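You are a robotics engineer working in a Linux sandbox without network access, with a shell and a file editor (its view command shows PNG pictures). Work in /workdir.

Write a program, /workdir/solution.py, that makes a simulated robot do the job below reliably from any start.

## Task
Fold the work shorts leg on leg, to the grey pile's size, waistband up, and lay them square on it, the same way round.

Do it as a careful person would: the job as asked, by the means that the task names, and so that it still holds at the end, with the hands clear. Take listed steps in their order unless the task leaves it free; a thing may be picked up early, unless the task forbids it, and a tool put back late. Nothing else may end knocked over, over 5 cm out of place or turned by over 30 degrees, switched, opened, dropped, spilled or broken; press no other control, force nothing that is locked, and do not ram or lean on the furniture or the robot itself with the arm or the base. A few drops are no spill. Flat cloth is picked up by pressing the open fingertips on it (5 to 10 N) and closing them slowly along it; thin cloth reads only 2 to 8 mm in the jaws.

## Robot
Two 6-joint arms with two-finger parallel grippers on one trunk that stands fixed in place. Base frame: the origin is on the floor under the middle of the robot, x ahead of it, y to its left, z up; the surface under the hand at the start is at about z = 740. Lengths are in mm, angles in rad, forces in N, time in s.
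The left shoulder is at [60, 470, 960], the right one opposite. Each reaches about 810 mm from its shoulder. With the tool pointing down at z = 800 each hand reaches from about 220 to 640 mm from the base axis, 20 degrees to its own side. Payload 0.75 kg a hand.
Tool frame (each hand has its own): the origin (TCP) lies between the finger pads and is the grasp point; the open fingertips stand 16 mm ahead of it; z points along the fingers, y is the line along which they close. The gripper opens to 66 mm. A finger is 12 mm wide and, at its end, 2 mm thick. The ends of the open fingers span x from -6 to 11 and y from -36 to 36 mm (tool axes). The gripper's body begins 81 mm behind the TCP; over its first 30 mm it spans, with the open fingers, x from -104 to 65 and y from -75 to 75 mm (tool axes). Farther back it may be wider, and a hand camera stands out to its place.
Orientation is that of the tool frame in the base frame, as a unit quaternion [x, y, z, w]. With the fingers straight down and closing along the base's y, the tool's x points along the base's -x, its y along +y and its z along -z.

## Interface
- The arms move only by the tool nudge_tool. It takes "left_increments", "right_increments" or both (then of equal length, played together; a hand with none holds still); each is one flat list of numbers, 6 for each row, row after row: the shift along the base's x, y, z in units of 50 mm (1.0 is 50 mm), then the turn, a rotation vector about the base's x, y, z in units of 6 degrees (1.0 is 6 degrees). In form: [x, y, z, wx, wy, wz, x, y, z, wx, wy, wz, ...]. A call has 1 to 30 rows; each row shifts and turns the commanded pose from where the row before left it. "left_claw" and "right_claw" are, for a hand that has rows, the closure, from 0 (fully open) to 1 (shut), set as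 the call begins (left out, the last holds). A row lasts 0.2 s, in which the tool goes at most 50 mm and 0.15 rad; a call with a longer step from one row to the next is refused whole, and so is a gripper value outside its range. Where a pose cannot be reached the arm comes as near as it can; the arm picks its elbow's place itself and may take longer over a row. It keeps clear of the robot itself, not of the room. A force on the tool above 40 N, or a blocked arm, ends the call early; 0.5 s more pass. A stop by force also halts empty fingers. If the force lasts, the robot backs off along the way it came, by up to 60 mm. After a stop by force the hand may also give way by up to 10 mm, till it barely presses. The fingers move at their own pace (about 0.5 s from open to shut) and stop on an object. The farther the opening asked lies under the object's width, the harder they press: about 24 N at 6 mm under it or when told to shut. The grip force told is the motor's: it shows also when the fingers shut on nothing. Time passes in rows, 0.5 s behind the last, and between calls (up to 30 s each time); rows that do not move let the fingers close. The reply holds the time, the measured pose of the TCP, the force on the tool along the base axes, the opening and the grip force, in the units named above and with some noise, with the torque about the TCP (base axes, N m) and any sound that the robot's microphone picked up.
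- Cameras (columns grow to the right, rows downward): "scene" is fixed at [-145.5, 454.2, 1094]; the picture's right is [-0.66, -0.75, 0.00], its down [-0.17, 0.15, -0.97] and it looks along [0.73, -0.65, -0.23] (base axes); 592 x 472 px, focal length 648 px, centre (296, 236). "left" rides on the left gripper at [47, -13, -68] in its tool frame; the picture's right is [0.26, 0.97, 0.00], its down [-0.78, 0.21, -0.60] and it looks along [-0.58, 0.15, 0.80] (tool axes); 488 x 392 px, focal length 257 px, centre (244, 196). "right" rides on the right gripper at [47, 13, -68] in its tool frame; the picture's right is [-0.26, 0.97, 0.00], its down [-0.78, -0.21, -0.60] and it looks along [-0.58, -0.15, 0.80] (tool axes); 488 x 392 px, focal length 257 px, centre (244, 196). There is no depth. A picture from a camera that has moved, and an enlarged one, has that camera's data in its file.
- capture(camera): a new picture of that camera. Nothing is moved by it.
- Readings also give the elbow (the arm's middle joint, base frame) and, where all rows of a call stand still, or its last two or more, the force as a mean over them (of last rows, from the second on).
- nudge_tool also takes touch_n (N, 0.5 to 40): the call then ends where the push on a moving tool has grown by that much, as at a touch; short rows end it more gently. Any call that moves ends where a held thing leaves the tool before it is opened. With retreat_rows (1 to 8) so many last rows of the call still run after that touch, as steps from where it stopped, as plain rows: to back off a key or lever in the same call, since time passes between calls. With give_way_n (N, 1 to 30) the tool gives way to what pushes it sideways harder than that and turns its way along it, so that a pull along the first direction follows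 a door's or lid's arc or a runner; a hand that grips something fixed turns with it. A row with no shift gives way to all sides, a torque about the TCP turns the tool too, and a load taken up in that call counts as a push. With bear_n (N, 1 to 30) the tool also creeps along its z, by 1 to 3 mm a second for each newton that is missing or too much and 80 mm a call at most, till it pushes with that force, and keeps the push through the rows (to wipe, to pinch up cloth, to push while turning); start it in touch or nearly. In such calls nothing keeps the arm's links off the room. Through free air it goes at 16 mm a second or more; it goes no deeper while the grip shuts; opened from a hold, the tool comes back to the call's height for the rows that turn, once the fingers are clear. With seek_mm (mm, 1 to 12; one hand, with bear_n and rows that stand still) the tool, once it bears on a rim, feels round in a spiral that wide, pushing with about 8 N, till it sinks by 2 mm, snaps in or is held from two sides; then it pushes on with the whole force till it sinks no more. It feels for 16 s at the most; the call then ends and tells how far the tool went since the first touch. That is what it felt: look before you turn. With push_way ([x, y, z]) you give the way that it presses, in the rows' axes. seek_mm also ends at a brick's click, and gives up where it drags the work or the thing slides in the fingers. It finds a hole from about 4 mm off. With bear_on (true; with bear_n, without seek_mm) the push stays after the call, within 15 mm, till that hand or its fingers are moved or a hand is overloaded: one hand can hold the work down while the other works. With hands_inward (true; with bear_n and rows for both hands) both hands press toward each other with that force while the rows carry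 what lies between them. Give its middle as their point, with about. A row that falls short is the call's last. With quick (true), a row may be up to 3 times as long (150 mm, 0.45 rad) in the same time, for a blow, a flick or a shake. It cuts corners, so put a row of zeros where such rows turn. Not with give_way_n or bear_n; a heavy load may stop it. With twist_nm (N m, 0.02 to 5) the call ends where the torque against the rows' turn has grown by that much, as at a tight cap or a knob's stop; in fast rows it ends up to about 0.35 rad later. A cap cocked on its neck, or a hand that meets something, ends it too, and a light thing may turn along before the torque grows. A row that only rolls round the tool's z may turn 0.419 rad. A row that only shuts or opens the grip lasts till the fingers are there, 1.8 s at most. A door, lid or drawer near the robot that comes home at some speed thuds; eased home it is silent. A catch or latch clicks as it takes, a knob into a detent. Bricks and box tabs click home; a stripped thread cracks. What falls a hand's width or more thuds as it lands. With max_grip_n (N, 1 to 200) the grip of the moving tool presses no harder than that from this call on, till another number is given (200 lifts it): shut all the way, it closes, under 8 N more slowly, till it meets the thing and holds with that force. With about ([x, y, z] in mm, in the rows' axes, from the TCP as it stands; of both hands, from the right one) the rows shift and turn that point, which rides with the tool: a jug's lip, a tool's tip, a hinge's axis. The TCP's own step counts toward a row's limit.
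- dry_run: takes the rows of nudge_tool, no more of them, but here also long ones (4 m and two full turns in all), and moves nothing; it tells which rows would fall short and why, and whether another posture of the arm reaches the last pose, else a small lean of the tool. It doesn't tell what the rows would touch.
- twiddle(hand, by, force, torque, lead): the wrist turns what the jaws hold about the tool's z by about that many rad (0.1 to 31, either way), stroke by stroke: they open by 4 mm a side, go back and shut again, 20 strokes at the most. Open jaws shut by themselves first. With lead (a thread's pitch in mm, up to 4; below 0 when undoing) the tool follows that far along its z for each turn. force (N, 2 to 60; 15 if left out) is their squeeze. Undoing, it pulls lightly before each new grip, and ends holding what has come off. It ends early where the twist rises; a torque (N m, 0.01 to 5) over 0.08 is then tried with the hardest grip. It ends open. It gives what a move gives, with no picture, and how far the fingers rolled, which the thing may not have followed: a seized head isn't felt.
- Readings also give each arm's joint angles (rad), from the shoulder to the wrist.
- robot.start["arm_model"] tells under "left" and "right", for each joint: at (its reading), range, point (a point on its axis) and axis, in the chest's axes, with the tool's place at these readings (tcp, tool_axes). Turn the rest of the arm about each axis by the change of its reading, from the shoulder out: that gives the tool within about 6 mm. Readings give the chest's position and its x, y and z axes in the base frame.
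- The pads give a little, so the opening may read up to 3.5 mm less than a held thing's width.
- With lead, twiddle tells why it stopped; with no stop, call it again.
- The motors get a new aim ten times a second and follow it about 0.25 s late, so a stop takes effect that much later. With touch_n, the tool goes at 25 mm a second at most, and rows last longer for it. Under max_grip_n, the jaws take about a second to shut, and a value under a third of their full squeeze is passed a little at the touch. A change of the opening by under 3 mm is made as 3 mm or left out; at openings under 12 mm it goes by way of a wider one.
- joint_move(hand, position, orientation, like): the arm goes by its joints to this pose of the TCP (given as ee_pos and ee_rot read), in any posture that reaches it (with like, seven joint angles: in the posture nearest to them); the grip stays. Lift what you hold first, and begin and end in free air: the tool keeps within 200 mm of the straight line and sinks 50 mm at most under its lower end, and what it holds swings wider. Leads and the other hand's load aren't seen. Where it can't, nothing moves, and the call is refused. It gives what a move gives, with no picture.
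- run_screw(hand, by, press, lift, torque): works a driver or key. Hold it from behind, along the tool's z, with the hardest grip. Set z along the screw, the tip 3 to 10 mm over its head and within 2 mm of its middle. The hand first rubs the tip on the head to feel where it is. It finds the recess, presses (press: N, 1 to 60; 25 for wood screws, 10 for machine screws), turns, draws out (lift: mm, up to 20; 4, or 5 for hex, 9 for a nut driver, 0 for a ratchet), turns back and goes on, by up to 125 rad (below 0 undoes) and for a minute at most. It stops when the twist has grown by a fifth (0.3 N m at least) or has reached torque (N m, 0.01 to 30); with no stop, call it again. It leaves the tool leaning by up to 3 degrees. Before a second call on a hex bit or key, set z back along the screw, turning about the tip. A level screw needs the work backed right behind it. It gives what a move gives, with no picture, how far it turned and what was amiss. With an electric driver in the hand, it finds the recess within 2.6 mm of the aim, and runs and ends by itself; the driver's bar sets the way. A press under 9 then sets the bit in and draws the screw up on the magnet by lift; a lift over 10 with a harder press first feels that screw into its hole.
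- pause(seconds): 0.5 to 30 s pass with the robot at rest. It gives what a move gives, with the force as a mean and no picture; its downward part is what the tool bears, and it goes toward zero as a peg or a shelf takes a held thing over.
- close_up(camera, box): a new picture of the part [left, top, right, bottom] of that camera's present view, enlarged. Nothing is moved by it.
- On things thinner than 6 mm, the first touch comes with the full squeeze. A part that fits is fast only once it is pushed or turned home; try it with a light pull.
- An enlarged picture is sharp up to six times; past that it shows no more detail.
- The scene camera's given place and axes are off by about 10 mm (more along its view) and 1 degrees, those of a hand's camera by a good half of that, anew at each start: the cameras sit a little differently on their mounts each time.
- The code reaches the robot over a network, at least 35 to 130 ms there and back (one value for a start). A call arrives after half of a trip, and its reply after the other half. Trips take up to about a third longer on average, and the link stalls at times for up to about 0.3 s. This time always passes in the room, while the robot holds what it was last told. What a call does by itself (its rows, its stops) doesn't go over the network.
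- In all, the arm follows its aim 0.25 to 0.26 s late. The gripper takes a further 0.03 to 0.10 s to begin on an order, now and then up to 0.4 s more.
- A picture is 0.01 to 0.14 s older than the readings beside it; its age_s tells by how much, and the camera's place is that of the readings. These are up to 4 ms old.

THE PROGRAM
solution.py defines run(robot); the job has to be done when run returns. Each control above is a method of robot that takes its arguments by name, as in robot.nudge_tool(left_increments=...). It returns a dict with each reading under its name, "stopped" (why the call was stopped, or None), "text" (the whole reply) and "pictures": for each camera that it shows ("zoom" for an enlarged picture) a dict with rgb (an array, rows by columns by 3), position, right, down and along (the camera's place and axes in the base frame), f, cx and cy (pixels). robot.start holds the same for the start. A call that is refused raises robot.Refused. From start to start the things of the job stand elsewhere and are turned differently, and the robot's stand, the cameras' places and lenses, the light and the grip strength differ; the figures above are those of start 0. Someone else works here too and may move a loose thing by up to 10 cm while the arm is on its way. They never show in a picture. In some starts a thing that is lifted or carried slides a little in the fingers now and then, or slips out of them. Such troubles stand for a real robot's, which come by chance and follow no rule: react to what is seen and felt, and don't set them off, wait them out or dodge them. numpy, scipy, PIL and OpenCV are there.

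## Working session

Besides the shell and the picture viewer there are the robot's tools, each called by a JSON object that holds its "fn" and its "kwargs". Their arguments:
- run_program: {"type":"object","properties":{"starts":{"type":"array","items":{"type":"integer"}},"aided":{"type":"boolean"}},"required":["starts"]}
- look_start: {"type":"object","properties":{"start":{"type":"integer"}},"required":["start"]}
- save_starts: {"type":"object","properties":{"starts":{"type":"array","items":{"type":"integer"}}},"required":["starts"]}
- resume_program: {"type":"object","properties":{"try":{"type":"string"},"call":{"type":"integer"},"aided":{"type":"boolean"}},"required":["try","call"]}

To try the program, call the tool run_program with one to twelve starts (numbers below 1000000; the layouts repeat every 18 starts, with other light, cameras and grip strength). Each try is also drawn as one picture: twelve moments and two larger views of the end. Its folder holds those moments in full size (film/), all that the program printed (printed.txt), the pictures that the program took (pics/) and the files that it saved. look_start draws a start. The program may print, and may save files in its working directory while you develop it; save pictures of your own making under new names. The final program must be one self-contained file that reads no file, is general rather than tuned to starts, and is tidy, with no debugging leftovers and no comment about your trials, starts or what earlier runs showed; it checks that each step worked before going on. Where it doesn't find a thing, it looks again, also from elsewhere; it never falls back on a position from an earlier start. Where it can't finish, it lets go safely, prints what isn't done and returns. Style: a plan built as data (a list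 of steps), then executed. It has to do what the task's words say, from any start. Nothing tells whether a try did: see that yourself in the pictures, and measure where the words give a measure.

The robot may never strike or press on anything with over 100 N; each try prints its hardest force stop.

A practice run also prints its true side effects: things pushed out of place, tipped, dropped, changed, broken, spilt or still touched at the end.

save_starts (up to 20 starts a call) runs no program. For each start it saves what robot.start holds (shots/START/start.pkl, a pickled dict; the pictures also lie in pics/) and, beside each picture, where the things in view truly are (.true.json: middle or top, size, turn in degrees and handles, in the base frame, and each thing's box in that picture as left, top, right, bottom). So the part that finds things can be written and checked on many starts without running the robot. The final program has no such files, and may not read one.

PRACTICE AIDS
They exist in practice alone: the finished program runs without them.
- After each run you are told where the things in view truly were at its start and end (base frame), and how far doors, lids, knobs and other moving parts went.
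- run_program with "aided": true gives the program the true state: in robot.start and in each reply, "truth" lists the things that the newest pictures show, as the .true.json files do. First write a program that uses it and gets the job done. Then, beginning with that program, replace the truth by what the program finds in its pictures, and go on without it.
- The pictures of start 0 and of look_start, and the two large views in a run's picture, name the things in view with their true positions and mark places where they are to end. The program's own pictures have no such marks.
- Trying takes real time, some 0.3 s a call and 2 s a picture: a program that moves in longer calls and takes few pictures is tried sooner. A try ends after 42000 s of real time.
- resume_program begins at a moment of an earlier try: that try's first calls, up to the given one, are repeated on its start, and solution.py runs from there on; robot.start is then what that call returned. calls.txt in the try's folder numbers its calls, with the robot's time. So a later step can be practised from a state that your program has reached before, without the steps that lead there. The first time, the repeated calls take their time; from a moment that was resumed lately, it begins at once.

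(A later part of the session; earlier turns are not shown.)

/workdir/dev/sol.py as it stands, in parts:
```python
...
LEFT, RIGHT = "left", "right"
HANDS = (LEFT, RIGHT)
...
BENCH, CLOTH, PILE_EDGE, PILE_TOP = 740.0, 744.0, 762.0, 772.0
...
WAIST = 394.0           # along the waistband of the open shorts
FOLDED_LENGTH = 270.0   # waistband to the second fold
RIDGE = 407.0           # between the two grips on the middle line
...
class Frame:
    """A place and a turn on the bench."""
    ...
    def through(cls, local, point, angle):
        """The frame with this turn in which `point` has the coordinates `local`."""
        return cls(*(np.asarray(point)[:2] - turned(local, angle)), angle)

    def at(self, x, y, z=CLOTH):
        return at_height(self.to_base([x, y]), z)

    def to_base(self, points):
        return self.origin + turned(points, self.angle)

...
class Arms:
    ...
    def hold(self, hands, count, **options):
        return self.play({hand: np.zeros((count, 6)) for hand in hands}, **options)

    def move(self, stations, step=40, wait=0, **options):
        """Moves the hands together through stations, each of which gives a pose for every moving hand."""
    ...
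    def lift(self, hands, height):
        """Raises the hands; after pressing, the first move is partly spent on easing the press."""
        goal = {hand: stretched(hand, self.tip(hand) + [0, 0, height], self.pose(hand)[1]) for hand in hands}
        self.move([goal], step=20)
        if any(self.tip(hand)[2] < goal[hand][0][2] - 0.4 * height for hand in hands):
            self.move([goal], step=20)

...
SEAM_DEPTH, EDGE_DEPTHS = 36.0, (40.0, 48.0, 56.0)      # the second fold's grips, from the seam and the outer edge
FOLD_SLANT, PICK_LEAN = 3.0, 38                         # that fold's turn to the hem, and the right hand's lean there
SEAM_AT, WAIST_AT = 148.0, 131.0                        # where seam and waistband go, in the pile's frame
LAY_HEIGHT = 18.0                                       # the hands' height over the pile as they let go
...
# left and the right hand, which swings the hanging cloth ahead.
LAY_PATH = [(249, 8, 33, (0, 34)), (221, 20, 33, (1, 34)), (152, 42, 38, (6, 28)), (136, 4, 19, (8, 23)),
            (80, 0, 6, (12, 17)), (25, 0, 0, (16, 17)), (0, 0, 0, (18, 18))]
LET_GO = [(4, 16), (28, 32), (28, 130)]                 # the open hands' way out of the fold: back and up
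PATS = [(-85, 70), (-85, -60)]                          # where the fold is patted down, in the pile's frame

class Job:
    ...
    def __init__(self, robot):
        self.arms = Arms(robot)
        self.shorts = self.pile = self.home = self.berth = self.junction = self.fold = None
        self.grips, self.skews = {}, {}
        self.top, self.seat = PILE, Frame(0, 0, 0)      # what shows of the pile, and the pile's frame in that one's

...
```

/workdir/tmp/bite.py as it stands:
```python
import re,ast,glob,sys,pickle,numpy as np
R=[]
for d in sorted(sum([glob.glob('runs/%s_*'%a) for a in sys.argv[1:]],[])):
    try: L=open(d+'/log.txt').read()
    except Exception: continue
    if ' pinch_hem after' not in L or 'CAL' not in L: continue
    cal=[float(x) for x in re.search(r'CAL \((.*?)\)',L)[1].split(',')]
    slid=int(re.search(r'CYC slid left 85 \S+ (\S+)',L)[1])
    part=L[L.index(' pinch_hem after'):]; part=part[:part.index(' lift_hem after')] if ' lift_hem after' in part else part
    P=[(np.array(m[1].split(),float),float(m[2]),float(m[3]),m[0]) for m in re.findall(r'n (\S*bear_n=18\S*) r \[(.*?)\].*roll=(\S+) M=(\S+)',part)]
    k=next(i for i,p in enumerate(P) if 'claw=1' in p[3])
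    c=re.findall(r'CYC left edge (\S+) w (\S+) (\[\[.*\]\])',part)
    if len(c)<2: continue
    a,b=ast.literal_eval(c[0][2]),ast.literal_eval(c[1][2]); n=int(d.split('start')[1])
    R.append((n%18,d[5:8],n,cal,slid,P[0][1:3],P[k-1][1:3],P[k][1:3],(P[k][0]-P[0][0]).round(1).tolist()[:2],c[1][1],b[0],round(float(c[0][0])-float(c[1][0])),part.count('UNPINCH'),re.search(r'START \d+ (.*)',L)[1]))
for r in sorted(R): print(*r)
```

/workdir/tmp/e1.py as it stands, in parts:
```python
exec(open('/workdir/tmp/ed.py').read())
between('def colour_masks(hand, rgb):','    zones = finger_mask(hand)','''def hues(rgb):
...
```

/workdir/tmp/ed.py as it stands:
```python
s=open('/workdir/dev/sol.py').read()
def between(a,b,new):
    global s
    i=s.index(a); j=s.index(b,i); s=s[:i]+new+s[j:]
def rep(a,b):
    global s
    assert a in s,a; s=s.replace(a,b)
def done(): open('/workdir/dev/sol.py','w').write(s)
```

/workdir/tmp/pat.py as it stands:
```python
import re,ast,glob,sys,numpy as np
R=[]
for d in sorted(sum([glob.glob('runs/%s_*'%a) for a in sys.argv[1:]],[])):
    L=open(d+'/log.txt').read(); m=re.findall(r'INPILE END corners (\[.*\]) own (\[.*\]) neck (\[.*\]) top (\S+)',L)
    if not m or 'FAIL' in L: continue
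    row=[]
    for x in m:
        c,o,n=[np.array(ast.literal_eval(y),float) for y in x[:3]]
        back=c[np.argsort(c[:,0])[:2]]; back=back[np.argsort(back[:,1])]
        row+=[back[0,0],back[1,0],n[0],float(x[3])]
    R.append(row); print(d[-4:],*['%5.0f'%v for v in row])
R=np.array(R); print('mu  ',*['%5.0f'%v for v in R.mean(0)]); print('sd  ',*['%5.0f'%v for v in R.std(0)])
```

```bash
cd /workdir && sed -n 900,1240p dev/sol.py
```

```text
                raise Unfinished("the hem is out of reach")
            arms.pinch([RIGHT], HEM_FORCE)
            arms.pick_up([RIGHT])
            self.slide_leg(LEFT, 165, (0, TUG), TUG_FORCE)
            arms.tighten([RIGHT])
            if arms.width(RIGHT) > HEM_BITE and closed - self.outer_edge(LEFT) > least and not self.right_leg_stays():
                return
            arms.unpinch(station, HEM_FORCE)
        raise Unfinished("the two legs could not be pinched together")

    def lift_hem(self):
        """Lifts the hem, which draws the waistband within the left hand's reach."""
        arms = self.arms
        arms.rest(LEFT)
        within_reach = SHOULDER[LEFT][0] + np.sqrt(690 ** 2 - (SHOULDER[LEFT][1] - self.shorts.origin[1]) ** 2)
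        height = np.clip(980 + (555 - within_reach) / 1.17, 940, 1030)
        high = {RIGHT: stretched(RIGHT, (235, max(self.junction[1], 20), height), leaned(fingers_down(0), 15, 90))}
        arms.move([{RIGHT: (at_height(self.junction, 840), arms.pose(RIGHT)[1])}, high], step=25)
        arms.settle(high, 8)
        self.check_hold([RIGHT], "the hem")

    def check_hold(self, hands, what):
        if any(self.arms.width(hand) < 1.5 for hand in hands):
            raise Unfinished(f"{what} slipped out of the fingers")

    def find_waistband(self):
        arms = self.arms
        hem = arms.tip(RIGHT)
        guess = Frame(hem[0] + 325, self.shorts.origin[1], 0)
        ends = [(x, y) for x in (-110, -60, -10) for y in (-220, -180, 180, 220)] + [(-30, 0), (30, 0)]
        for height in (1120, 1170, 1080, 1140):
            arms.aim(LEFT, guess.to_base(ends), height, elsewhere=True)
            for _ in range(3):
                neck = waistband_middle(*arms.edges(LEFT, OPEN_SHORTS), hem)
                if neck is None:
                    break
                excess = level_distance(neck.origin, SHOULDER[LEFT]) - 706
                if excess < 0 or arms.tip(RIGHT)[2] > 1060:
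                    return neck
                arms.lift([RIGHT], min(excess + 20, 60))
        raise Unfinished("the waistband was not found")

    def pinch_waistband(self):
        """Pinches the front and the back of the waistband in their middle with the left hand."""
        arms = self.arms
        for claw, depth in ((0.25, 30), (0.0, 36), (0.0, 42)):
            neck = self.find_waistband()
            point = neck.at(-depth, 0)
            arms.shift({RIGHT: [np.array([25, 0, -25])]})
            for skew in (0, -12, -24, -36):
                rotation = level_grip(LEFT, point, neck.angle + skew, skews=range(0, -31, -5))
                if rotation is not None and arms.lower({LEFT: (point, rotation)}, claw=claw):
                    break
            else:
                raise Unfinished("the waistband is out of reach")
            arms.pinch([LEFT], NECK_FORCE)
            arms.pick_up([LEFT])
            self.check_hold([RIGHT], "the hem")
            if arms.width(LEFT) > NECK_BITE:
                return
            arms.move([{LEFT: (point + [0, 0, 8], rotation)}], step=15)
            arms.hold([LEFT], 2, claw=0)
            arms.lift([LEFT], 100)
            arms.shift({RIGHT: [np.array([-25, 0, 25])]})
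        raise Unfinished("the waistband could not be pinched")

    def lay_leg_on_leg(self):
        """Lets the halves hang back to back and lays them down sideways, outer edge first."""
        arms = self.arms
        pile = self.pile.to_base(PILE.points)
        for angle in LAY_ANGLE - np.arange(5):
            line = Frame(249, -22 + 0.3 * self.shorts.origin[1], angle + 7)
            if np.linalg.norm(pile - line.to_base([RIDGE, 0]), axis=1).min() > 55:
                break
        travel = heading(angle + 104)
        ends = {RIGHT: line.at(0, 0, BENCH), LEFT: line.at(RIDGE, 0, BENCH)}

        def station(number):
            tips = {hand: ends[hand] - travel * SIDE_LAY[hand][number][0] + UP * SIDE_LAY[hand][number][1]
                    for hand in HANDS}
            return {RIGHT: stretched(RIGHT, tips[RIGHT], fingers_down(line.angle, -3 * number)),
                    LEFT: stretched(LEFT, tips[LEFT], leaned(fingers_down(line.angle - 10), 30, bearing(-travel)))}

        neck, hanging = arms.tip(LEFT), station(0)
        raised = {LEFT: stretched(LEFT, at_height(neck, 980), fingers_down(8)),
                  RIGHT: stretched(RIGHT, (260, neck[1] - 170, 1045), fingers_down(20))}
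        offsets = {LEFT: 135 * UP - 30 * line.ahead, RIGHT: -20 * UP - 20 * line.ahead}
        waist_high = {hand: stretched(hand, hanging[hand][0] + offsets[hand], hanging[hand][1]) for hand in HANDS}
        arms.move([raised, waist_high], step=22, wait=3)
        arms.tighten(HANDS)
        arms.move([hanging], step=22)
        arms.settle(hanging, 8)
        arms.hold(HANDS, 4)
        self.check_hold(HANDS, "the shorts")
        arms.follow([station(number) for number in range(1, 5)], step=16)
        arms.move([station(5)], step=12)
        arms.hold(HANDS, 2, claw=0.6)
        arms.shift({RIGHT: [heading(angle + 62) * 28], LEFT: [travel * 22 + [0, 0, 26]]}, step=15)
        arms.shift({RIGHT: [np.array([10, 10, 120])], LEFT: [np.array([0, 0, 100])]})
        arms.hold(HANDS, 1, claw=0)
        arms.rest(LEFT)
        self.shorts, edges = arms.locate(RIGHT, HALVED_SHORTS, Frame.through((40, -70), line.origin, angle))
        if HALVED_SHORTS.fit(*edges, [self.shorts.angle])[1] < 0.6:
            raise Unfinished("the legs do not lie on each other")

    def parking_place(self):
        """The nearest place for the halved shorts that is clear of the pile's berth and of other things."""
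        arms, line = self.arms, Frame(*self.berth.origin, PARK_ANGLE)
        aside = clearance(line, self.berth) - 20
        places = [Frame(*line.to_base([ahead, aside]), PARK_ANGLE) for ahead in range(-300, -80, 4)]
        places = [place for place in places if 568 < level_distance(place.at(215, -243), SHOULDER[RIGHT]) < 612]
        arms.aim(RIGHT, places[0].to_base(list(product((-20, 40, 200), (-150, -250, -340)))), 1080)
        clutter = arms.clutter(RIGHT)

        def covered(place):
            return (abs(place.to_local(clutter) - (146, -225)) < (154, 115)).all(1).sum() // 5

        return min(places, key=covered)

    def make_room(self):
        """Slides the halved shorts out of the pile's berth; a short stroke back takes out the bend that this makes."""
        arms, place = self.arms, self.parking_place()

        def turn_missed(contact):
            middle = (self.shorts.angle + place.angle) / 2
            way = turned(place.to_base(contact) - self.shorts.to_base(contact), -middle)
            arm = np.subtract(contact, (228, -142))
            turn = np.degrees((arm[0] * way[1] - arm[1] * way[0]) / (165 ** 2 + arm @ arm))
            return abs(self.shorts.angle + turn - place.angle)

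        for _ in range(3):
            contact = min(((x, -215) for x in range(100, 301, 5)), key=turn_missed)
            start, end = self.shorts.at(*contact, CLOTH + 3), place.at(*contact, CLOTH + 3)
            points = [*np.linspace(start, end - OVERSHOOT * place.left, 4), end + 3 * place.left]
            yaws = [*np.linspace(self.shorts.angle, place.angle, 4), place.angle]
            path = [(point, level_grip(RIGHT, point, yaw, range(10, 56, 2))) for point, yaw in zip(points, yaws)]
            if any(rotation is None for _, rotation in path):
                break
            if arms.lower({RIGHT: path[0]}, (HALVED_SHORTS, self.shorts)):
                arms.slide(RIGHT, [path[1:-1], path[-1:]], TOW_FORCE)
            self.shorts, _ = arms.locate(RIGHT, HALVED_SHORTS, place)
            if clearance(self.shorts, self.berth) > 4:
                return
        raise Unfinished("there is no room for the pile beside the shorts")

    def push(self, frames, offsets):
        """Pushes the pile through frames with the left hand's open fingertips, which glide on the bench."""
        arms = self.arms
        way = int(np.sign(frames[-1].origin[1] - frames[0].origin[1]))
        edge = PUSHED_EDGE[way]
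        along = np.clip((offsets.min() + offsets.max()) / 2 - 5, edge.least, edge.most)

        def pose(frame, gap=0):
            tip = frame.at(along, -way * (edge.distance + gap), BENCH)
            rotations = [fingers_down(frame.angle + edge.skew + 90 * way, lean) for lean in range(edge.lean, -21, -2)]
            return tip, next((r for r in rotations if reachable(LEFT, tip, r, 588)), rotations[-1])

        if arms.lower({LEFT: pose(frames[0], gap=22)}, (PILE, self.pile) if self.top is PILE else None):
            arms.slide(LEFT, [[pose(frame) for frame in frames]], 2, frames[-1].left * -way * 15)
        else:
            arms.lift([LEFT], 100)

    def push_pile(self, goals):
        """Pushes the pile in stages toward the best of some goals, each of which has a cost, and looks after each."""
        way = int(np.sign(goals[0][0].origin[1] - self.pile.origin[1]))
        for _ in range(5):
            pile = self.pile
            nearest = min((goal for goal, _ in goals),
                          key=lambda goal: abs(goal.to_local(pile.origin)[0]) + 2 * abs(goal.angle - pile.angle))
            distance = way * pile.to_local(nearest.origin)[1]
            if distance < 16:
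                break
            straight = Frame(*pile.to_base(turned([0, way * distance], PUSHED_EDGE[way].slant)), pile.angle)
            frames, offsets = push_path(pile, best_goal(pile, goals) if distance > 75 else straight)
            count = 5 if distance > 220 or distance > 150 and np.ptp(offsets) > 56 else 9
            self.push(frames[:count], offsets[:count])
            seen = self.arms.locate(LEFT, self.top, frames[count - 1], views=1)[0]
            self.pile = Frame(*seen.to_base(self.seat.origin), seen.angle + self.seat.angle)

    def fetch_pile(self):
        """Slides the pile to its berth."""
        arms, berth = self.arms, self.berth
        arms.rest(RIGHT)
        self.home = self.pile = arms.locate(LEFT, PILE, self.pile)[0]
        goals = [goal for goal in berths(berth.angle) if clearance(self.shorts, goal[0]) > 2]
        self.push_pile(goals)
        if np.linalg.norm(self.pile.origin - berth.origin) > 60:
            raise Unfinished("the pile did not reach the middle of the bench")

    def fold_station(self, depth):
        """Looks at the halved shorts and gives the poses for pinching both ends of the second fold line."""
        shorts, edges = self.arms.locate(RIGHT, HALVED_SHORTS, self.shorts)

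        def edge(axis, sign, span, expected):
            place = edge_place(shorts, edges, axis, sign, span, expected)
            return expected if place is None else place

        fold = edge(0, 1, (-150, -20), LENGTH) - FOLDED_LENGTH
        seam, outer = edge(1, 1, (fold, fold + 90), 0), edge(1, -1, (fold - 20, fold + 45), -283)
        self.shorts, self.fold = shorts, Frame(*shorts.to_base([fold, seam]), shorts.angle + FOLD_SLANT)
        self.grips = {LEFT: -SEAM_DEPTH, RIGHT: outer + depth - seam}
        station = {}
        for hand, leans in ((RIGHT, range(PICK_LEAN, 0, -2)), (LEFT, range(18, 50, 2))):
            point, yaw = self.fold.at(0, self.grips[hand], CLOTH + 4), self.fold.angle + 90 * SIDE[hand]
            station[hand] = point, level_grip(hand, point, yaw, leans, range(0, -39 * SIDE[hand], -2 * SIDE[hand]))
            if station[hand][1] is None:
                raise Unfinished("the fold line is out of reach")
            self.skews[hand] = wrapped(bearing(station[hand][1].apply([0, 1, 0])) - 90 - yaw)
        return station

    def pinch_fold_line(self):
        """Pinches both plies at both ends of the second fold line."""
        arms = self.arms
        for depth in EDGE_DEPTHS:
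            arms.rest(LEFT)
            station = self.fold_station(depth)
            if arms.lower(station, (HALVED_SHORTS, self.shorts)):
                arms.pinch(HANDS, FOLD_FORCE)
                arms.pick_up(HANDS)
                if all(arms.width(hand) > FOLD_BITE for hand in HANDS):
                    return
                arms.unpinch(station, FOLD_FORCE)
        raise Unfinished("the fold line could not be pinched")

    def lay_on_pile(self):
        """Lifts the shorts by the fold line and drapes them on the pile, waistband first."""
        arms, pile = self.arms, self.pile
        drop = FOLDED_LENGTH - HALF_OPENING

        def station(frame, x, z, aside=0, rolls=(0, 0), leans=(0, 24)):
            for short in range(0, 60, 4):
                poses = {hand: carrying(hand, frame.at(x, SEAM_AT + self.grips[hand] - aside - short, z),
                                        frame.angle + self.skews[hand], lean, roll)
                         for hand, lean, roll in zip(HANDS, leans, rolls)}
                if poses[RIGHT] and poses[LEFT]:
                    return poses
            raise Unfinished("the pile is out of reach")

        def laying(height, ahead, aside, rolls):
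            return station(pile, WAIST_AT - drop + height + ahead, PILE_TOP + LAY_HEIGHT + height, aside, rolls)

        here = Frame.through((0, SEAM_AT + self.grips[LEFT]), arms.tip(LEFT), self.fold.angle)
        hanging = laying(*LAY_PATH[0])
        arms.move([station(here, 0, z, leans=(18, 30)) for z in (900, PILE_TOP + drop + 45)], step=25)
        arms.tighten(HANDS)
        arms.move([hanging], step=20)
        arms.settle(hanging, 5)
        # A taut fold line holds the hands together and splays what hangs from it, so it is given some slack.
        strain = self.grips[LEFT] - self.grips[RIGHT] - np.linalg.norm(arms.tip(LEFT) - arms.tip(RIGHT))
        self.grips[RIGHT] += np.clip(1.5 * (strain - 2), 0, 10)
        arms.hold(HANDS, 6)
        self.check_hold(HANDS, "the shorts")
        *way, laid = [laying(*waypoint) for waypoint in LAY_PATH[1:]]
        arms.follow(way, step=14)
        arms.move([laid], step=10)
        arms.settle(laid, 5)
        arms.hold(HANDS, 2, claw=0.7)
        arms.shift({hand: [up * UP - back * pile.ahead for back, up in LET_GO] for hand in HANDS}, step=14)
        arms.hold(HANDS, 1, claw=0)
        self.top = FOLDED_SHORTS
        arms.rest(RIGHT)

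    def pat_fold(self):
        """Pats down the pleats that the fingers leave along the fold."""
        arms, pile = self.arms, self.pile
        rotation = fingers_down(pile.angle)
        arms.swing(LEFT, pile.at(*PATS[0], PILE_TOP + 120), rotation)
        for spot in PATS:
            over, down = ({LEFT: (pile.at(*spot, PILE_TOP + height), rotation)} for height in (65, 10))
            arms.move([over], step=25)
            arms.settle(over, 4)
            arms.move([down], step=12, wait=2)
            arms.move([over], step=20)
        arms.lift([LEFT], 60)

    def inspect_stack(self):
        """Measures how the folded shorts lie on the pile."""
        shorts, edges = self.arms.locate(LEFT, FOLDED_SHORTS, self.pile)
        points = edges[0][FOLDED_SHORTS.match(shorts, *edges, 40)[1]]
        self.seat = Frame(*shorts.to_local(self.pile.origin), self.pile.angle - shorts.angle)
        overhang = np.percentile((abs(self.pile.to_local(points)) - PILE_HALF_SIZE).max(1), 97)
        if overhang > 14 or np.linalg.norm(self.seat.origin) > 25 or abs(self.seat.angle) > 8:
            print("Not done: the shorts lie on the pile, but not square within its edges.")

    def return_pile(self):
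        """Slides the loaded pile back to where it stood, but clear of the robot and of the bench's edge."""
        home = self.home
        goals = [(Frame(*(home.origin + (dx, -4)), home.angle + turn), 2 * abs(dx + 3) + abs(turn))
                 for dx in range(-19, 38, 4) for turn in range(-16, 17, 2)]
        self.push_pile([goal for goal in goals if rearmost(goal[0]) > PLATFORM_CLEAR])
        if np.linalg.norm(self.pile.origin - home.origin) > 45:
            raise Unfinished("the pile is not back in its place")

    def give_up(self):
        """Lets go of the shorts and, if the pile has been moved, slides it back."""
        if self.pile is not self.home:
            self.withdraw()
            with suppress(Unfinished, self.arms.robot.Refused):
                self.return_pile()

    def withdraw(self):
        """Sets down anything held and takes both hands clear."""
        arms = self.arms
        holding = [hand for hand in HANDS if arms.width(hand) < 20]
        if holding:
            height = max(0, min(arms.tip(hand)[2] for hand in holding) - 850)
            arms.shift({hand: [-height * UP] for hand in holding})
        arms.hold(HANDS, 3, claw=0)
        for hand in HANDS:
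            with suppress(arms.robot.Refused):
                arms.rest(hand)


PLAN = [
    ("find the shorts", Job.survey),
    ("find the pile", Job.find_pile),
    ("bring the legs together", Job.close_legs),
    ("take the hem", Job.pinch_hem),
    ("lift the hem", Job.lift_hem),
    ("take the waistband", Job.pinch_waistband),
    ("lay leg on leg", Job.lay_leg_on_leg),
    ("make room for the pile", Job.make_room),
    ("fetch the pile", Job.fetch_pile),
    ("take the second fold line", Job.pinch_fold_line),
    ("lay the shorts on the pile", Job.lay_on_pile),
    ("pat the fold flat", Job.pat_fold),
    ("check the stack", Job.inspect_stack),
    ("put the pile back", Job.return_pile),
]


def run(robot):
    job = Job(robot)
    for number, (_, step) in enumerate(PLAN):
        try:
            step(job)
        except (Unfinished, robot.Refused) as trouble:
            print(f"Stopped: {trouble}. Not done:", "; ".join(name for name, _ in PLAN[number:]))
            job.give_up()
            break
    job.withdraw()
```

```bash
cd /workdir && cat tmp/mk.sh; echo ------; cat tmp/e_full.py; echo ------; cat tmp/e_all.py; echo -----; cat tmp/ctr.py; echo ----; cat tmp/un.py; head -3 tmp/un093.txt
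```

```text
#!/bin/sh
cd /workdir; cat dev/sol.py dev/hooks.py $1 > solution.py
------
def corners(self):
    t=CUR['spy'].truth.get('work shorts'); return t and np.rint(self.shorts.to_local(np.array(t['own_corners'][:2]))).astype(int).tolist()
spy_on(Job,'outer_edge',lambda r,s,h:log('   CYC',h,'edge %.1f'%r,'w',s.arms.width(RIGHT),corners(s)))
spy_on(Job,'slide_leg',lambda r,s,h,y,d,*a,**k:log('   CYC slid',h,85 if d[1]<0 and h==LEFT else round(y),round(d[1]),r and round(r)))
VARIANTS={k:dict(BIAS=HEM_BIAS) for k in range(18)}
spy_on(Job,'right_leg_stays',lambda r,s:log('   CYC rightstays',r,round(s.arms.tip(RIGHT)[2]),corners(s)))
------
VARIANTS={}
spy_on(Job,'pat_fold',lambda r,s:(s.arms.robot.capture(camera='scene'),tell('END')))
-----
import re,ast,glob,sys,numpy as np
from scipy.stats import norm
D=[]
for d in sorted(sum([glob.glob('runs/%s_*'%a) for a in sys.argv[1:]],[])):
    L=open(d+'/log.txt').read(); m=re.findall(r'INPILE END corners (\[.*\]) own (\[.*\]) neck (\[.*\]) top (\S+)',L)
    if not m or 'FAIL' in L: continue
    c,o,n=[np.array(ast.literal_eval(x),float) for x in m[-1][:3]]
    back=c[np.argsort(c[:,0])[:2]]; back=back[np.argsort(back[:,1])]
    hem=o[:2][np.argsort(o[:2,1])]
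    row=np.array([back[0],back[1],hem[0],hem[1],n,o[2:][o[2:,0].argmax()]]); D.append(row)
    print(d[-3:],*['(%4.0f%5.0f)'%tuple(p) for p in row],m[-1][3])
D=np.array(D); print('    foldR foldL hem0 hem1 neck waist'); print('mu ',*['(%4.0f%5.0f)'%tuple(p) for p in D.mean(0)]); print('sd ',*['(%4.0f%5.0f)'%tuple(p) for p in D.std(0)])
rng=np.random.default_rng(0); Y=D[:,:5,1]; S=rng.multivariate_normal(Y.mean(0),np.cov(Y.T),20000)
R=[]
for s in range(-16,5,2):
  for th in np.arange(-4,2.1,.5):
    for de in np.arange(-5,1.1,.5):
        y=S+s+np.radians(th)*np.array([-30,-30,155,180,237])+np.radians(de)*np.array([0,0,190,190,-250])
        lo=y[:,[0,2,3]].min(1); hi=y[:,[1,4]].max(1)
        R.append((((abs(lo+153.5)<20)&(abs(hi-153.5)<20)&(abs(hi-lo-317)<25)).mean(),s,th,de))
R.sort(reverse=True); print(*R[:8],sep='\n'); print([r for r in R if r[1:]==(0,0,0)])
for de in (0,-1,-2,-3): print(next(r for r in R if r[3]==de), next(r for r in R if r[3]==de and r[2]==0))
----
import sys; sys.path.insert(0,'/workdir/dev')
from sol import *
for l in open(sys.argv[1]):
    a,c,n,p,h=[np.array(x.split(),float) for x in l.split('|')]
    P=Frame(p[0],p[1],p[2]+90)
    f=lambda q:'(%4.0f %4.0f)'%tuple(P.to_local(q[:2]))
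    print(int(a[0]),'mid',f(a[1:]),'corners',*[f(q) for q in c.reshape(4,2)],'neck',f(n),n[2],'pile',(p-h).tolist())
365 388 555 783 | 514 412 527 458 543 542 546 536 | 489 722 791 | 401 534 -73 | 403 530 -87
366 333 624 783 | 381 443 421 473 462 557 483 562 | 483 755 778 | 356 606 -89 | 335 610 -88
367 391 455 782 | 516 321 530 358 547 448 554 450 | 485 631 778 | 411 433 -69 | 415 436 -84
```

```bash
cd /workdir && cp dev/sol.py dev/sol_097.py && cat > tmp/edit1.py <<'EOF'
exec(open('/workdir/tmp/ed.py').read())
rep("FOLDED_LENGTH = 270.0","FOLDED_LENGTH = 264.0")
rep("SEAM_AT, WAIST_AT = 148.0, 131.0                        # where seam and waistband go, in the pile's frame",
    "WAIST_AT, MIDDLE_AT = 132.0, 12.5                       # the waistband's x and the fold middle's y on the pile")
rep("[(249, 8, 33, (0, 34)), (221, 20, 33, (1, 34)), (152, 42, 38, (6, 28)), (136, 4, 19, (8, 23)),",
    "[(243, 8, 33, (0, 34)), (215, 20, 33, (1, 34)), (158, 42, 38, (6, 28)), (142, 4, 19, (8, 23)),")
rep("LET_GO = [(4, 16), (28, 32), (28, 130)]                 #","LET_GO = [(4, 18), (28, 34), (28, 130)]                 #")
rep("PATS = [(-85, 70), (-85, -60)]                          #","PATS = [(-90, 75), (-92, -70)]                          #")
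rep("arms.hold(HANDS, 2, claw=0.7)","arms.hold(HANDS, 2, claw=0.55)")
rep("self.junction = self.fold = None","self.junction = self.fold = None")
rep("""        self.shorts, self.fold = shorts, Frame(*shorts.to_base([fold, seam]), shorts.angle + FOLD_SLANT)
        self.grips = {LEFT: -SEAM_DEPTH, RIGHT: outer + depth - seam}
""","""        half = (seam - outer) / 2
        self.shorts = shorts
        self.fold = Frame.through((0, half), shorts.to_base([fold, seam]), shorts.angle + FOLD_SLANT)
        self.grips = {LEFT: half - SEAM_DEPTH, RIGHT: depth - half}
""")
rep("frame.at(x, SEAM_AT + self.grips[hand] - aside - short, z)","frame.at(x, MIDDLE_AT + self.grips[hand] - aside - short, z)")
rep("Frame.through((0, SEAM_AT + self.grips[LEFT])","Frame.through((0, MIDDLE_AT + self.grips[LEFT])")
rep("""            arms.move([down], step=12, wait=2)
            arms.move([over], step=20)
        arms.lift([LEFT], 60)
""","""            arms.move([down], step=12, wait=2)
            arms.lift([LEFT], 100)
""")
rep("""            over, down = ({LEFT: (pile.at(*spot, PILE_TOP + height), rotation)} for height in (65, 10))
            arms.move([over], step=25)
""","""            high, over, down = ({LEFT: (pile.at(*spot, PILE_TOP + height), rotation)} for height in (110, 65, 10))
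            arms.move([high, over], step=25)
""")
done()
EOF
python3 tmp/edit1.py && diff dev/sol_097.py dev/sol.py; grep -n "SEAM_AT\|\.fold\b\|grips" dev/hooks.py dev/sol.py tmp/pre.py tmp/pat.py tmp/bite.py| head -40
```

```text
35c35
< FOLDED_LENGTH = 270.0   # waistband to the second fold
---
> FOLDED_LENGTH = 264.0   # waistband to the second fold
785c785
< SEAM_AT, WAIST_AT = 148.0, 131.0                        # where seam and waistband go, in the pile's frame
---
> WAIST_AT, MIDDLE_AT = 132.0, 12.5                       # the waistband's x and the fold middle's y on the pile
789c789
< LAY_PATH = [(249, 8, 33, (0, 34)), (221, 20, 33, (1, 34)), (152, 42, 38, (6, 28)), (136, 4, 19, (8, 23)),
---
> LAY_PATH = [(243, 8, 33, (0, 34)), (215, 20, 33, (1, 34)), (158, 42, 38, (6, 28)), (142, 4, 19, (8, 23)),
791,792c791,792
< LET_GO = [(4, 16), (28, 32), (28, 130)]                 # the open hands' way out of the fold: back and up
< PATS = [(-85, 70), (-85, -60)]                          # where the fold is patted down, in the pile's frame
---
> LET_GO = [(4, 18), (28, 34), (28, 130)]                 # the open hands' way out of the fold: back and up
> PATS = [(-90, 75), (-92, -70)]                          # where the fold is patted down, in the pile's frame
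1099,1100c1099,1102
<         self.shorts, self.fold = shorts, Frame(*shorts.to_base([fold, seam]), shorts.angle + FOLD_SLANT)
<         self.grips = {LEFT: -SEAM_DEPTH, RIGHT: outer + depth - seam}
---
>         half = (seam - outer) / 2
>         self.shorts = shorts
>         self.fold = Frame.through((0, half), shorts.to_base([fold, seam]), shorts.angle + FOLD_SLANT)
>         self.grips = {LEFT: half - SEAM_DEPTH, RIGHT: depth - half}
1131c1133
<                 poses = {hand: carrying(hand, frame.at(x, SEAM_AT + self.grips[hand] - aside - short, z),
---
>                 poses = {hand: carrying(hand, frame.at(x, MIDDLE_AT + self.grips[hand] - aside - short, z),
1141c1143
<         here = Frame.through((0, SEAM_AT + self.grips[LEFT]), arms.tip(LEFT), self.fold.angle)
---
>         here = Frame.through((0, MIDDLE_AT + self.grips[LEFT]), arms.tip(LEFT), self.fold.angle)
1156c1158
<         arms.hold(HANDS, 2, claw=0.7)
---
>         arms.hold(HANDS, 2, claw=0.55)
1168,1169c1170,1171
<             over, down = ({LEFT: (pile.at(*spot, PILE_TOP + height), rotation)} for height in (65, 10))
<             arms.move([over], step=25)
---
>             high, over, down = ({LEFT: (pile.at(*spot, PILE_TOP + height), rotation)} for height in (110, 65, 10))
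>             arms.move([high, over], step=25)
1172,1173c1174
<             arms.move([over], step=20)
<         arms.lift([LEFT], 60)
---
>             arms.lift([LEFT], 100)
dev/hooks.py:57:spy_on(Job,'pinch_fold_line',lambda r,s:log('   GRIPS',s.grips,s.skews))
dev/hooks.py:86:        job.skews=job.skews or {}; job.grips=job.grips or {}
dev/sol.py:36:RIDGE = 407.0           # between the two grips on the middle line
dev/sol.py:783:SEAM_DEPTH, EDGE_DEPTHS = 36.0, (40.0, 48.0, 56.0)      # the second fold's grips, from the seam and the outer edge
dev/sol.py:800:        self.shorts = self.pile = self.home = self.berth = self.junction = self.fold = None
dev/sol.py:801:        self.grips, self.skews = {}, {}
dev/sol.py:1101:        self.fold = Frame.through((0, half), shorts.to_base([fold, seam]), shorts.angle + FOLD_SLANT)
dev/sol.py:1102:        self.grips = {LEFT: half - SEAM_DEPTH, RIGHT: depth - half}
dev/sol.py:1105:            point, yaw = self.fold.at(0, self.grips[hand], CLOTH + 4), self.fold.angle + 90 * SIDE[hand]
dev/sol.py:1133:                poses = {hand: carrying(hand, frame.at(x, MIDDLE_AT + self.grips[hand] - aside - short, z),
dev/sol.py:1143:        here = Frame.through((0, MIDDLE_AT + self.grips[LEFT]), arms.tip(LEFT), self.fold.angle)
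dev/sol.py:1150:        strain = self.grips[LEFT] - self.grips[RIGHT] - np.linalg.norm(arms.tip(LEFT) - arms.tip(RIGHT))
dev/sol.py:1151:        self.grips[RIGHT] += np.clip(1.5 * (strain - 2), 0, 10)
tmp/pre.py:20:    row=[*h[0],*n,st['grips']['right'],*pe,*fin(0),*fin(-1)]; R.append(row)
```

```bash
cd /workdir && tmp/mk.sh tmp/e_full.py && timeout 500 python3 dev/mock2.py 4 13 2>&1 | tail -8; cat tmp/e_full.py tmp/e_all.py > tmp/var2.py; tmp/mk.sh tmp/var2.py; awk 'length>120' dev/sol.py; python3 -m pyflakes dev/sol.py 2>&1 | head
```

```text
  call 66: hands near 15 [529.5   6.9 864.8] [260.2  15.7 961.8]
  call 67: hands near 20 [529.7   6.7 834.9] [260.2  15.7 961.8]
  call 143: right table [ 573.3 -258.5  756.6] 737.0
  call 144: right table [ 573.3 -258.5  756.6] 737.0
  call 145: right table [ 573.3 -258.5  756.6] 737.0
  call 146: right table [ 573.3 -258.5  756.6] 737.0
  time 331 calls 192
   BERTH (336,490,2.1) (389,134,8.0)
python3.13: No module named pyflakes
```

{"fn": "run_program", "kwargs": {"starts": [1262,1263,1265,1267,1268,1270,1272,1273,1274,1275,1276,1279], "aided": true}}

```text
start 1262: the program ran to its end; ended at 337 s after 217 calls; force stops 0; side effects: none; picture: runs/109_start1262/film.png
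truly, at the start (base frame, mm): work shorts middle [423.0, 0.0, 743.0], its own corners (two of the hem, then the upper outer ends) [[185.0, -317.0, 746.0], [185.0, 317.0, 746.0], [665.0, 198.0, 747.0], [664.0, -195.0, 750.0]], the middle of its top edge [665.0, 0.0, 743.0], 100% lying open; scrap tray middle [280.0, -420.0, 756.0], turned -90.0 degrees
truly, at the end (base frame, mm): work shorts middle [436.0, 505.0, 783.0], its own corners (two of the hem, then the upper outer ends) [[554.0, 358.0, 771.0], [580.0, 400.0, 781.0], [592.0, 490.0, 773.0], [587.0, 477.0, 791.0]], the middle of its top edge [539.0, 665.0, 792.0], 31% lying open; scrap tray middle [280.0, -420.0, 756.0], turned -90.0 degrees; folded shorts middle [446.0, 482.0, 764.0], turned -75.0 degrees; folded shorts middle [441.0, 480.0, 748.0], turned -75.0 degrees; worn gear middle [305.0, -560.0, 782.0], turned -90.0 degrees; ratchet cover middle [305.0, -573.0, 780.0], turned -90.0 degrees; worn pawl middle [305.0, -592.0, 778.0], turned -90.0 degrees; new gear middle [500.0, -530.0, 765.0], turned -70.0 degrees; new pawl middle [469.0, -619.0, 761.0], turned -55.0 degrees

start 1263: the program ran to its end; ended at 337 s after 213 calls; force stops 0; side effects: none; picture: runs/109_start1263/film.png
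truly, at the start (base frame, mm): work shorts middle [423.0, 50.0, 743.0], its own corners (two of the hem, then the upper outer ends) [[185.0, -267.0, 746.0], [185.0, 367.0, 746.0], [665.0, 248.0, 747.0], [664.0, -145.0, 750.0]], the middle of its top edge [665.0, 50.0, 743.0], 100% lying open; scrap tray middle [280.0, -370.0, 756.0], turned -90.0 degrees; folded shorts middle [353.0, 539.0, 764.0], turned -94.0 degrees; folded shorts middle [348.0, 545.0, 748.0], turned -97.0 degrees; new gear middle [500.0, -480.0, 765.0], turned -70.0 degrees; worn gear middle [305.0, -510.0, 782.0], turned -90.0 degrees; ratchet cover middle [305.0, -523.0, 780.0], turned -90.0 degrees
truly, at the end (base frame, mm): work shorts middle [346.0, 573.0, 784.0], its own corners (two of the hem, then the upper outer ends) [[445.0, 419.0, 780.0], [469.0, 462.0, 784.0], [485.0, 522.0, 773.0], [498.0, 520.0, 792.0]], the middle of its top edge [474.0, 708.0, 776.0], 31% lying open; folded shorts middle [353.0, 544.0, 764.0], turned -83.0 degrees; worn gear middle [305.0, -510.0, 782.0], turned -90.0 degrees; ratchet cover middle [305.0, -523.0, 780.0], turned -90.0 degrees; scrap tray middle [280.0, -370.0, 756.0], turned -90.0 degrees; worn pawl middle [305.0, -542.0, 778.0], turned -90.0 degrees; new gear middle [500.0, -480.0, 765.0], turned -70.0 degrees; new pawl middle [469.0, -569.0, 761.0], turned -55.0 degrees; leaflet middle [708.0, -570.0, 873.0], turned -90.0 degrees

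start 1265: the program ran to its end; ended at 336 s after 212 calls; force stops 0; side effects: none; picture: runs/109_start1265/film.png
truly, at the start (base frame, mm): work shorts middle [473.0, 50.0, 743.0], its own corners (two of the hem, then the upper outer ends) [[235.0, -267.0, 746.0], [235.0, 367.0, 746.0], [715.0, 248.0, 747.0], [714.0, -145.0, 750.0]], the middle of its top edge [715.0, 50.0, 743.0], 100% lying open; scrap tray middle [330.0, -370.0, 756.0], turned -90.0 degrees
truly, at the end (base frame, mm): work shorts middle [390.0, 553.0, 782.0], its own corners (two of the hem, then the upper outer ends) [[465.0, 380.0, 774.0], [518.0, 419.0, 776.0], [549.0, 530.0, 773.0], [545.0, 517.0, 787.0]], the middle of its top edge [510.0, 711.0, 786.0], 32% lying open; worn gear middle [355.0, -510.0, 782.0], turned -90.0 degrees; ratchet cover middle [355.0, -523.0, 780.0], turned -90.0 degrees; scrap tray middle [330.0, -370.0, 756.0], turned -90.0 degrees; folded shorts middle [401.0, 527.0, 764.0], turned -80.0 degrees; worn pawl middle [355.0, -542.0, 778.0], turned -90.0 degrees; folded shorts middle [396.0, 526.0, 748.0], turned -81.0 degrees; new gear middle [550.0, -480.0, 765.0], turned -70.0 degrees; new pawl middle [519.0, -569.0, 761.0], turned -55.0 degrees

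start 1267: the program ran to its end; ended at 336 s after 213 calls; force stops 0; side effects: none; picture: runs/109_start1267/film.png
truly, at the start (base frame, mm): work shorts middle [473.0, -50.0, 743.0], its own corners (two of the hem, then the upper outer ends) [[235.0, -367.0, 746.0], [235.0, 267.0, 746.0], [715.0, 148.0, 747.0], [714.0, -245.0, 750.0]], the middle of its top edge [715.0, -50.0, 743.0], 100% lying open; scrap tray middle [330.0, -470.0, 756.0], turned -90.0 degrees; new gear middle [550.0, -580.0, 765.0], turned -70.0 degrees; worn gear middle [355.0, -610.0, 782.0], turned -90.0 degrees; ratchet cover middle [355.0, -623.0, 780.0], turned -90.0 degrees
truly, at the end (base frame, mm): work shorts middle [407.0, 448.0, 783.0], its own corners (two of the hem, then the upper outer ends) [[488.0, 286.0, 777.0], [511.0, 316.0, 788.0], [556.0, 410.0, 773.0], [570.0, 408.0, 793.0]], the middle of its top edge [540.0, 593.0, 784.0], 31% lying open; folded shorts middle [431.0, 431.0, 764.0], turned -79.0 degrees; scrap tray middle [330.0, -470.0, 756.0], turned -90.0 degrees; folded shorts middle [426.0, 429.0, 748.0], turned -79.0 degrees; worn gear middle [355.0, -610.0, 782.0], turned -90.0 degrees; ratchet cover middle [355.0, -623.0, 780.0], turned -90.0 degrees; worn pawl middle [355.0, -642.0, 778.0], turned -90.0 degrees; new gear middle [550.0, -580.0, 765.0], turned -70.0 degrees; new pawl middle [519.0, -669.0, 761.0], turned -55.0 degrees

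start 1268: the program ran to its end; ended at 353 s after 213 calls; force stops 0; side effects: none; picture: runs/109_start1268/film.png
truly, at the start (base frame, mm): work shorts middle [423.0, 0.0, 743.0], its own corners (two of the hem, then the upper outer ends) [[185.0, -317.0, 746.0], [185.0, 317.0, 746.0], [665.0, 198.0, 747.0], [664.0, -195.0, 750.0]], the middle of its top edge [665.0, 0.0, 743.0], 100% lying open; scrap tray middle [280.0, -420.0, 756.0], turned -90.0 degrees
truly, at the end (base frame, mm): work shorts middle [350.0, 499.0, 783.0], its own corners (two of the hem, then the upper outer ends) [[454.0, 353.0, 776.0], [454.0, 376.0, 795.0], [490.0, 476.0, 773.0], [517.0, 467.0, 781.0]], the middle of its top edge [471.0, 655.0, 785.0], 31% lying open; folded shorts middle [372.0, 486.0, 764.0], turned -75.0 degrees; folded shorts middle [368.0, 484.0, 748.0], turned -75.0 degrees; scrap tray middle [280.0, -420.0, 756.0], turned -90.0 degrees; worn gear middle [305.0, -560.0, 782.0], turned -90.0 degrees; ratchet cover middle [305.0, -573.0, 780.0], turned -90.0 degrees; worn pawl middle [305.0, -592.0, 778.0], turned -90.0 degrees; new gear middle [500.0, -530.0, 765.0], turned -70.0 degrees

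start 1270: the program ran to its end; ended at 362 s after 221 calls; force stops 1, the hardest at 40 N; side effects: none; picture: runs/109_start1270/film.png
truly, at the start (base frame, mm): work shorts middle [423.0, 0.0, 743.0], its own corners (two of the hem, then the upper outer ends) [[185.0, -317.0, 746.0], [185.0, 317.0, 746.0], [665.0, 198.0, 747.0], [664.0, -195.0, 750.0]], the middle of its top edge [665.0, 0.0, 743.0], 100% lying open; folded shorts middle [370.0, 494.0, 764.0], turned -94.0 degrees; scrap tray middle [280.0, -420.0, 756.0], turned -90.0 degrees; folded shorts middle [364.0, 500.0, 748.0], turned -97.0 degrees
truly, at the end (base frame, mm): work shorts middle [360.0, 530.0, 782.0], its own corners (two of the hem, then the upper outer ends) [[435.0, 349.0, 777.0], [499.0, 414.0, 776.0], [516.0, 500.0, 771.0], [516.0, 501.0, 791.0]], the middle of its top edge [476.0, 692.0, 783.0], 32% lying open; folded shorts middle [367.0, 498.0, 764.0], turned -81.0 degrees; folded shorts middle [365.0, 497.0, 748.0], turned -81.0 degrees; scrap tray middle [280.0, -420.0, 756.0], turned -90.0 degrees; worn gear middle [305.0, -560.0, 782.0], turned -90.0 degrees; ratchet cover middle [305.0, -573.0, 780.0], turned -90.0 degrees; worn pawl middle [305.0, -592.0, 778.0], turned -90.0 degrees; new gear middle [500.0, -530.0, 765.0], turned -70.0 degrees; new pawl middle [469.0, -619.0, 761.0], turned -55.0 degrees

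start 1272: the program ran to its end; ended at 332 s after 212 calls; force stops 0; side effects: none; picture: runs/109_start1272/film.png
truly, at the start (base frame, mm): work shorts middle [423.0, -50.0, 743.0], its own corners (two of the hem, then the upper outer ends) [[185.0, -367.0, 746.0], [185.0, 267.0, 746.0], [665.0, 148.0, 747.0], [664.0, -245.0, 750.0]], the middle of its top edge [665.0, -50.0, 743.0], 100% lying open; scrap tray middle [280.0, -470.0, 756.0], turned -90.0 degrees; folded shorts middle [374.0, 437.0, 764.0], turned -93.0 degrees; folded shorts middle [368.0, 443.0, 748.0], turned -96.0 degrees
truly, at the end (base frame, mm): work shorts middle [361.0, 450.0, 782.0], its own corners (two of the hem, then the upper outer ends) [[412.0, 273.0, 772.0], [500.0, 319.0, 760.0], [513.0, 411.0, 770.0], [517.0, 443.0, 790.0]], the middle of its top edge [475.0, 595.0, 773.0], 32% lying open; folded shorts middle [378.0, 439.0, 764.0], turned -78.0 degrees; folded shorts middle [371.0, 435.0, 748.0], turned -80.0 degrees; scrap tray middle [280.0, -470.0, 756.0], turned -90.0 degrees; worn gear middle [305.0, -610.0, 782.0], turned -90.0 degrees; ratchet cover middle [305.0, -623.0, 780.0], turned -90.0 degrees; worn pawl middle [305.0, -642.0, 778.0], turned -90.0 degrees; new gear middle [500.0, -580.0, 765.0], turned -70.0 degrees; new pawl middle [469.0, -669.0, 761.0], turned -55.0 degrees

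start 1273: the program ran to its end; ended at 332 s after 211 calls; force stops 0; side effects: none; picture: runs/109_start1273/film.png
truly, at the start (base frame, mm): work shorts middle [423.0, 0.0, 743.0], its own corners (two of the hem, then the upper outer ends) [[185.0, -317.0, 746.0], [185.0, 317.0, 746.0], [665.0, 198.0, 747.0], [664.0, -195.0, 750.0]], the middle of its top edge [665.0, 0.0, 743.0], 100% lying open; scrap tray middle [280.0, -420.0, 756.0], turned -90.0 degrees
truly, at the end (base frame, mm): work shorts middle [340.0, 499.0, 783.0], its own corners (two of the hem, then the upper outer ends) [[439.0, 344.0, 778.0], [468.0, 380.0, 784.0], [494.0, 469.0, 774.0], [496.0, 470.0, 793.0]], the middle of its top edge [449.0, 656.0, 775.0], 30% lying open; folded shorts middle [358.0, 482.0, 764.0], turned -76.0 degrees; folded shorts middle [350.0, 480.0, 748.0], turned -76.0 degrees; scrap tray middle [280.0, -420.0, 756.0], turned -90.0 degrees; worn gear middle [305.0, -560.0, 782.0], turned -90.0 degrees; ratchet cover middle [305.0, -573.0, 780.0], turned -90.0 degrees; worn pawl middle [305.0, -592.0, 778.0], turned -90.0 degrees; new gear middle [500.0, -530.0, 765.0], turned -70.0 degrees; new pawl middle [469.0, -619.0, 761.0], turned -55.0 degrees

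start 1274: the program ran to its end; ended at 345 s after 212 calls; force stops 0; side effects: none; picture: runs/109_start1274/film.png
truly, at the start (base frame, mm): work shorts middle [473.0, -50.0, 743.0], its own corners (two of the hem, then the upper outer ends) [[235.0, -367.0, 746.0], [235.0, 267.0, 746.0], [715.0, 148.0, 747.0], [714.0, -245.0, 750.0]], the middle of its top edge [715.0, -50.0, 743.0], 100% lying open; folded shorts middle [398.0, 431.0, 764.0], turned -86.0 degrees; scrap tray middle [330.0, -470.0, 756.0], turned -90.0 degrees; folded shorts middle [392.0, 436.0, 748.0], turned -88.0 degrees
truly, at the end (base frame, mm): work shorts middle [394.0, 457.0, 782.0], its own corners (two of the hem, then the upper outer ends) [[491.0, 296.0, 779.0], [526.0, 343.0, 780.0], [554.0, 449.0, 770.0], [549.0, 416.0, 779.0]], the middle of its top edge [511.0, 603.0, 799.0], 32% lying open; folded shorts middle [405.0, 432.0, 764.0], turned -76.0 degrees; folded shorts middle [400.0, 429.0, 748.0], turned -76.0 degrees; scrap tray middle [330.0, -470.0, 756.0], turned -90.0 degrees; worn gear middle [355.0, -610.0, 782.0], turned -90.0 degrees; ratchet cover middle [355.0, -623.0, 780.0], turned -90.0 degrees; worn pawl middle [355.0, -642.0, 778.0], turned -90.0 degrees; new gear middle [550.0, -580.0, 765.0], turned -70.0 degrees

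start 1275: the program ran to its end; ended at 344 s after 217 calls; force stops 0; side effects: none; picture: runs/109_start1275/film.png
truly, at the start (base frame, mm): work shorts middle [423.0, 0.0, 743.0], its own corners (two of the hem, then the upper outer ends) [[185.0, -317.0, 746.0], [185.0, 317.0, 746.0], [665.0, 198.0, 747.0], [664.0, -195.0, 750.0]], the middle of its top edge [665.0, 0.0, 743.0], 100% lying open; scrap tray middle [280.0, -420.0, 756.0], turned -90.0 degrees
truly, at the end (base frame, mm): work shorts middle [416.0, 511.0, 782.0], its own corners (two of the hem, then the upper outer ends) [[510.0, 347.0, 777.0], [571.0, 417.0, 777.0], [574.0, 503.0, 769.0], [577.0, 503.0, 791.0]], the middle of its top edge [514.0, 684.0, 776.0], 32% lying open; folded shorts middle [430.0, 495.0, 764.0], turned -70.0 degrees; scrap tray middle [280.0, -420.0, 756.0], turned -90.0 degrees; folded shorts middle [425.0, 492.0, 748.0], turned -70.0 degrees; worn gear middle [305.0, -560.0, 782.0], turned -90.0 degrees; ratchet cover middle [305.0, -573.0, 780.0], turned -90.0 degrees; worn pawl middle [305.0, -592.0, 778.0], turned -90.0 degrees; new gear middle [500.0, -530.0, 765.0], turned -70.0 degrees; new pawl middle [469.0, -619.0, 761.0], turned -55.0 degrees

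start 1276: the program ran to its end; ended at 339 s after 216 calls; force stops 0; side effects: none; picture: runs/109_start1276/film.png
truly, at the start (base frame, mm): work shorts middle [473.0, -50.0, 743.0], its own corners (two of the hem, then the upper outer ends) [[235.0, -367.0, 746.0], [235.0, 267.0, 746.0], [715.0, 148.0, 747.0], [714.0, -245.0, 750.0]], the middle of its top edge [715.0, -50.0, 743.0], 100% lying open; scrap tray middle [330.0, -470.0, 756.0], turned -90.0 degrees; folded shorts middle [422.0, 450.0, 764.0], turned -87.0 degrees
truly, at the end (base frame, mm): work shorts middle [422.0, 490.0, 782.0], its own corners (two of the hem, then the upper outer ends) [[524.0, 328.0, 778.0], [571.0, 399.0, 784.0], [581.0, 489.0, 769.0], [581.0, 483.0, 798.0]], the middle of its top edge [514.0, 665.0, 783.0], 33% lying open; folded shorts middle [436.0, 459.0, 764.0], turned -71.0 degrees; scrap tray middle [330.0, -470.0, 756.0], turned -90.0 degrees; folded shorts middle [430.0, 456.0, 748.0], turned -72.0 degrees; worn gear middle [355.0, -610.0, 782.0], turned -90.0 degrees; ratchet cover middle [355.0, -623.0, 780.0], turned -90.0 degrees; worn pawl middle [355.0, -642.0, 778.0], turned -90.0 degrees; new gear middle [550.0, -580.0, 765.0], turned -70.0 degrees

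start 1279: the program ran to its end; ended at 332 s after 215 calls; force stops 0; side effects: none; picture: runs/109_start1279/film.png
truly, at the start (base frame, mm): work shorts middle [423.0, 0.0, 743.0], its own corners (two of the hem, then the upper outer ends) [[185.0, -317.0, 746.0], [185.0, 317.0, 746.0], [665.0, 198.0, 747.0], [664.0, -195.0, 750.0]], the middle of its top edge [665.0, 0.0, 743.0], 100% lying open; scrap tray middle [280.0, -420.0, 756.0], turned -90.0 degrees; new gear middle [500.0, -530.0, 765.0], turned -70.0 degrees
truly, at the end (base frame, mm): work shorts middle [365.0, 482.0, 783.0], its own corners (two of the hem, then the upper outer ends) [[476.0, 333.0, 777.0], [488.0, 361.0, 788.0], [505.0, 463.0, 773.0], [529.0, 460.0, 788.0]], the middle of its top edge [474.0, 645.0, 790.0], 31% lying open; folded shorts middle [393.0, 465.0, 764.0], turned -73.0 degrees; scrap tray middle [280.0, -420.0, 756.0], turned -90.0 degrees; folded shorts middle [389.0, 463.0, 748.0], turned -74.0 degrees; worn gear middle [305.0, -560.0, 782.0], turned -90.0 degrees; ratchet cover middle [305.0, -573.0, 780.0], turned -90.0 degrees; worn pawl middle [305.0, -592.0, 778.0], turned -90.0 degrees; new gear middle [500.0, -530.0, 765.0], turned -70.0 degrees
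```

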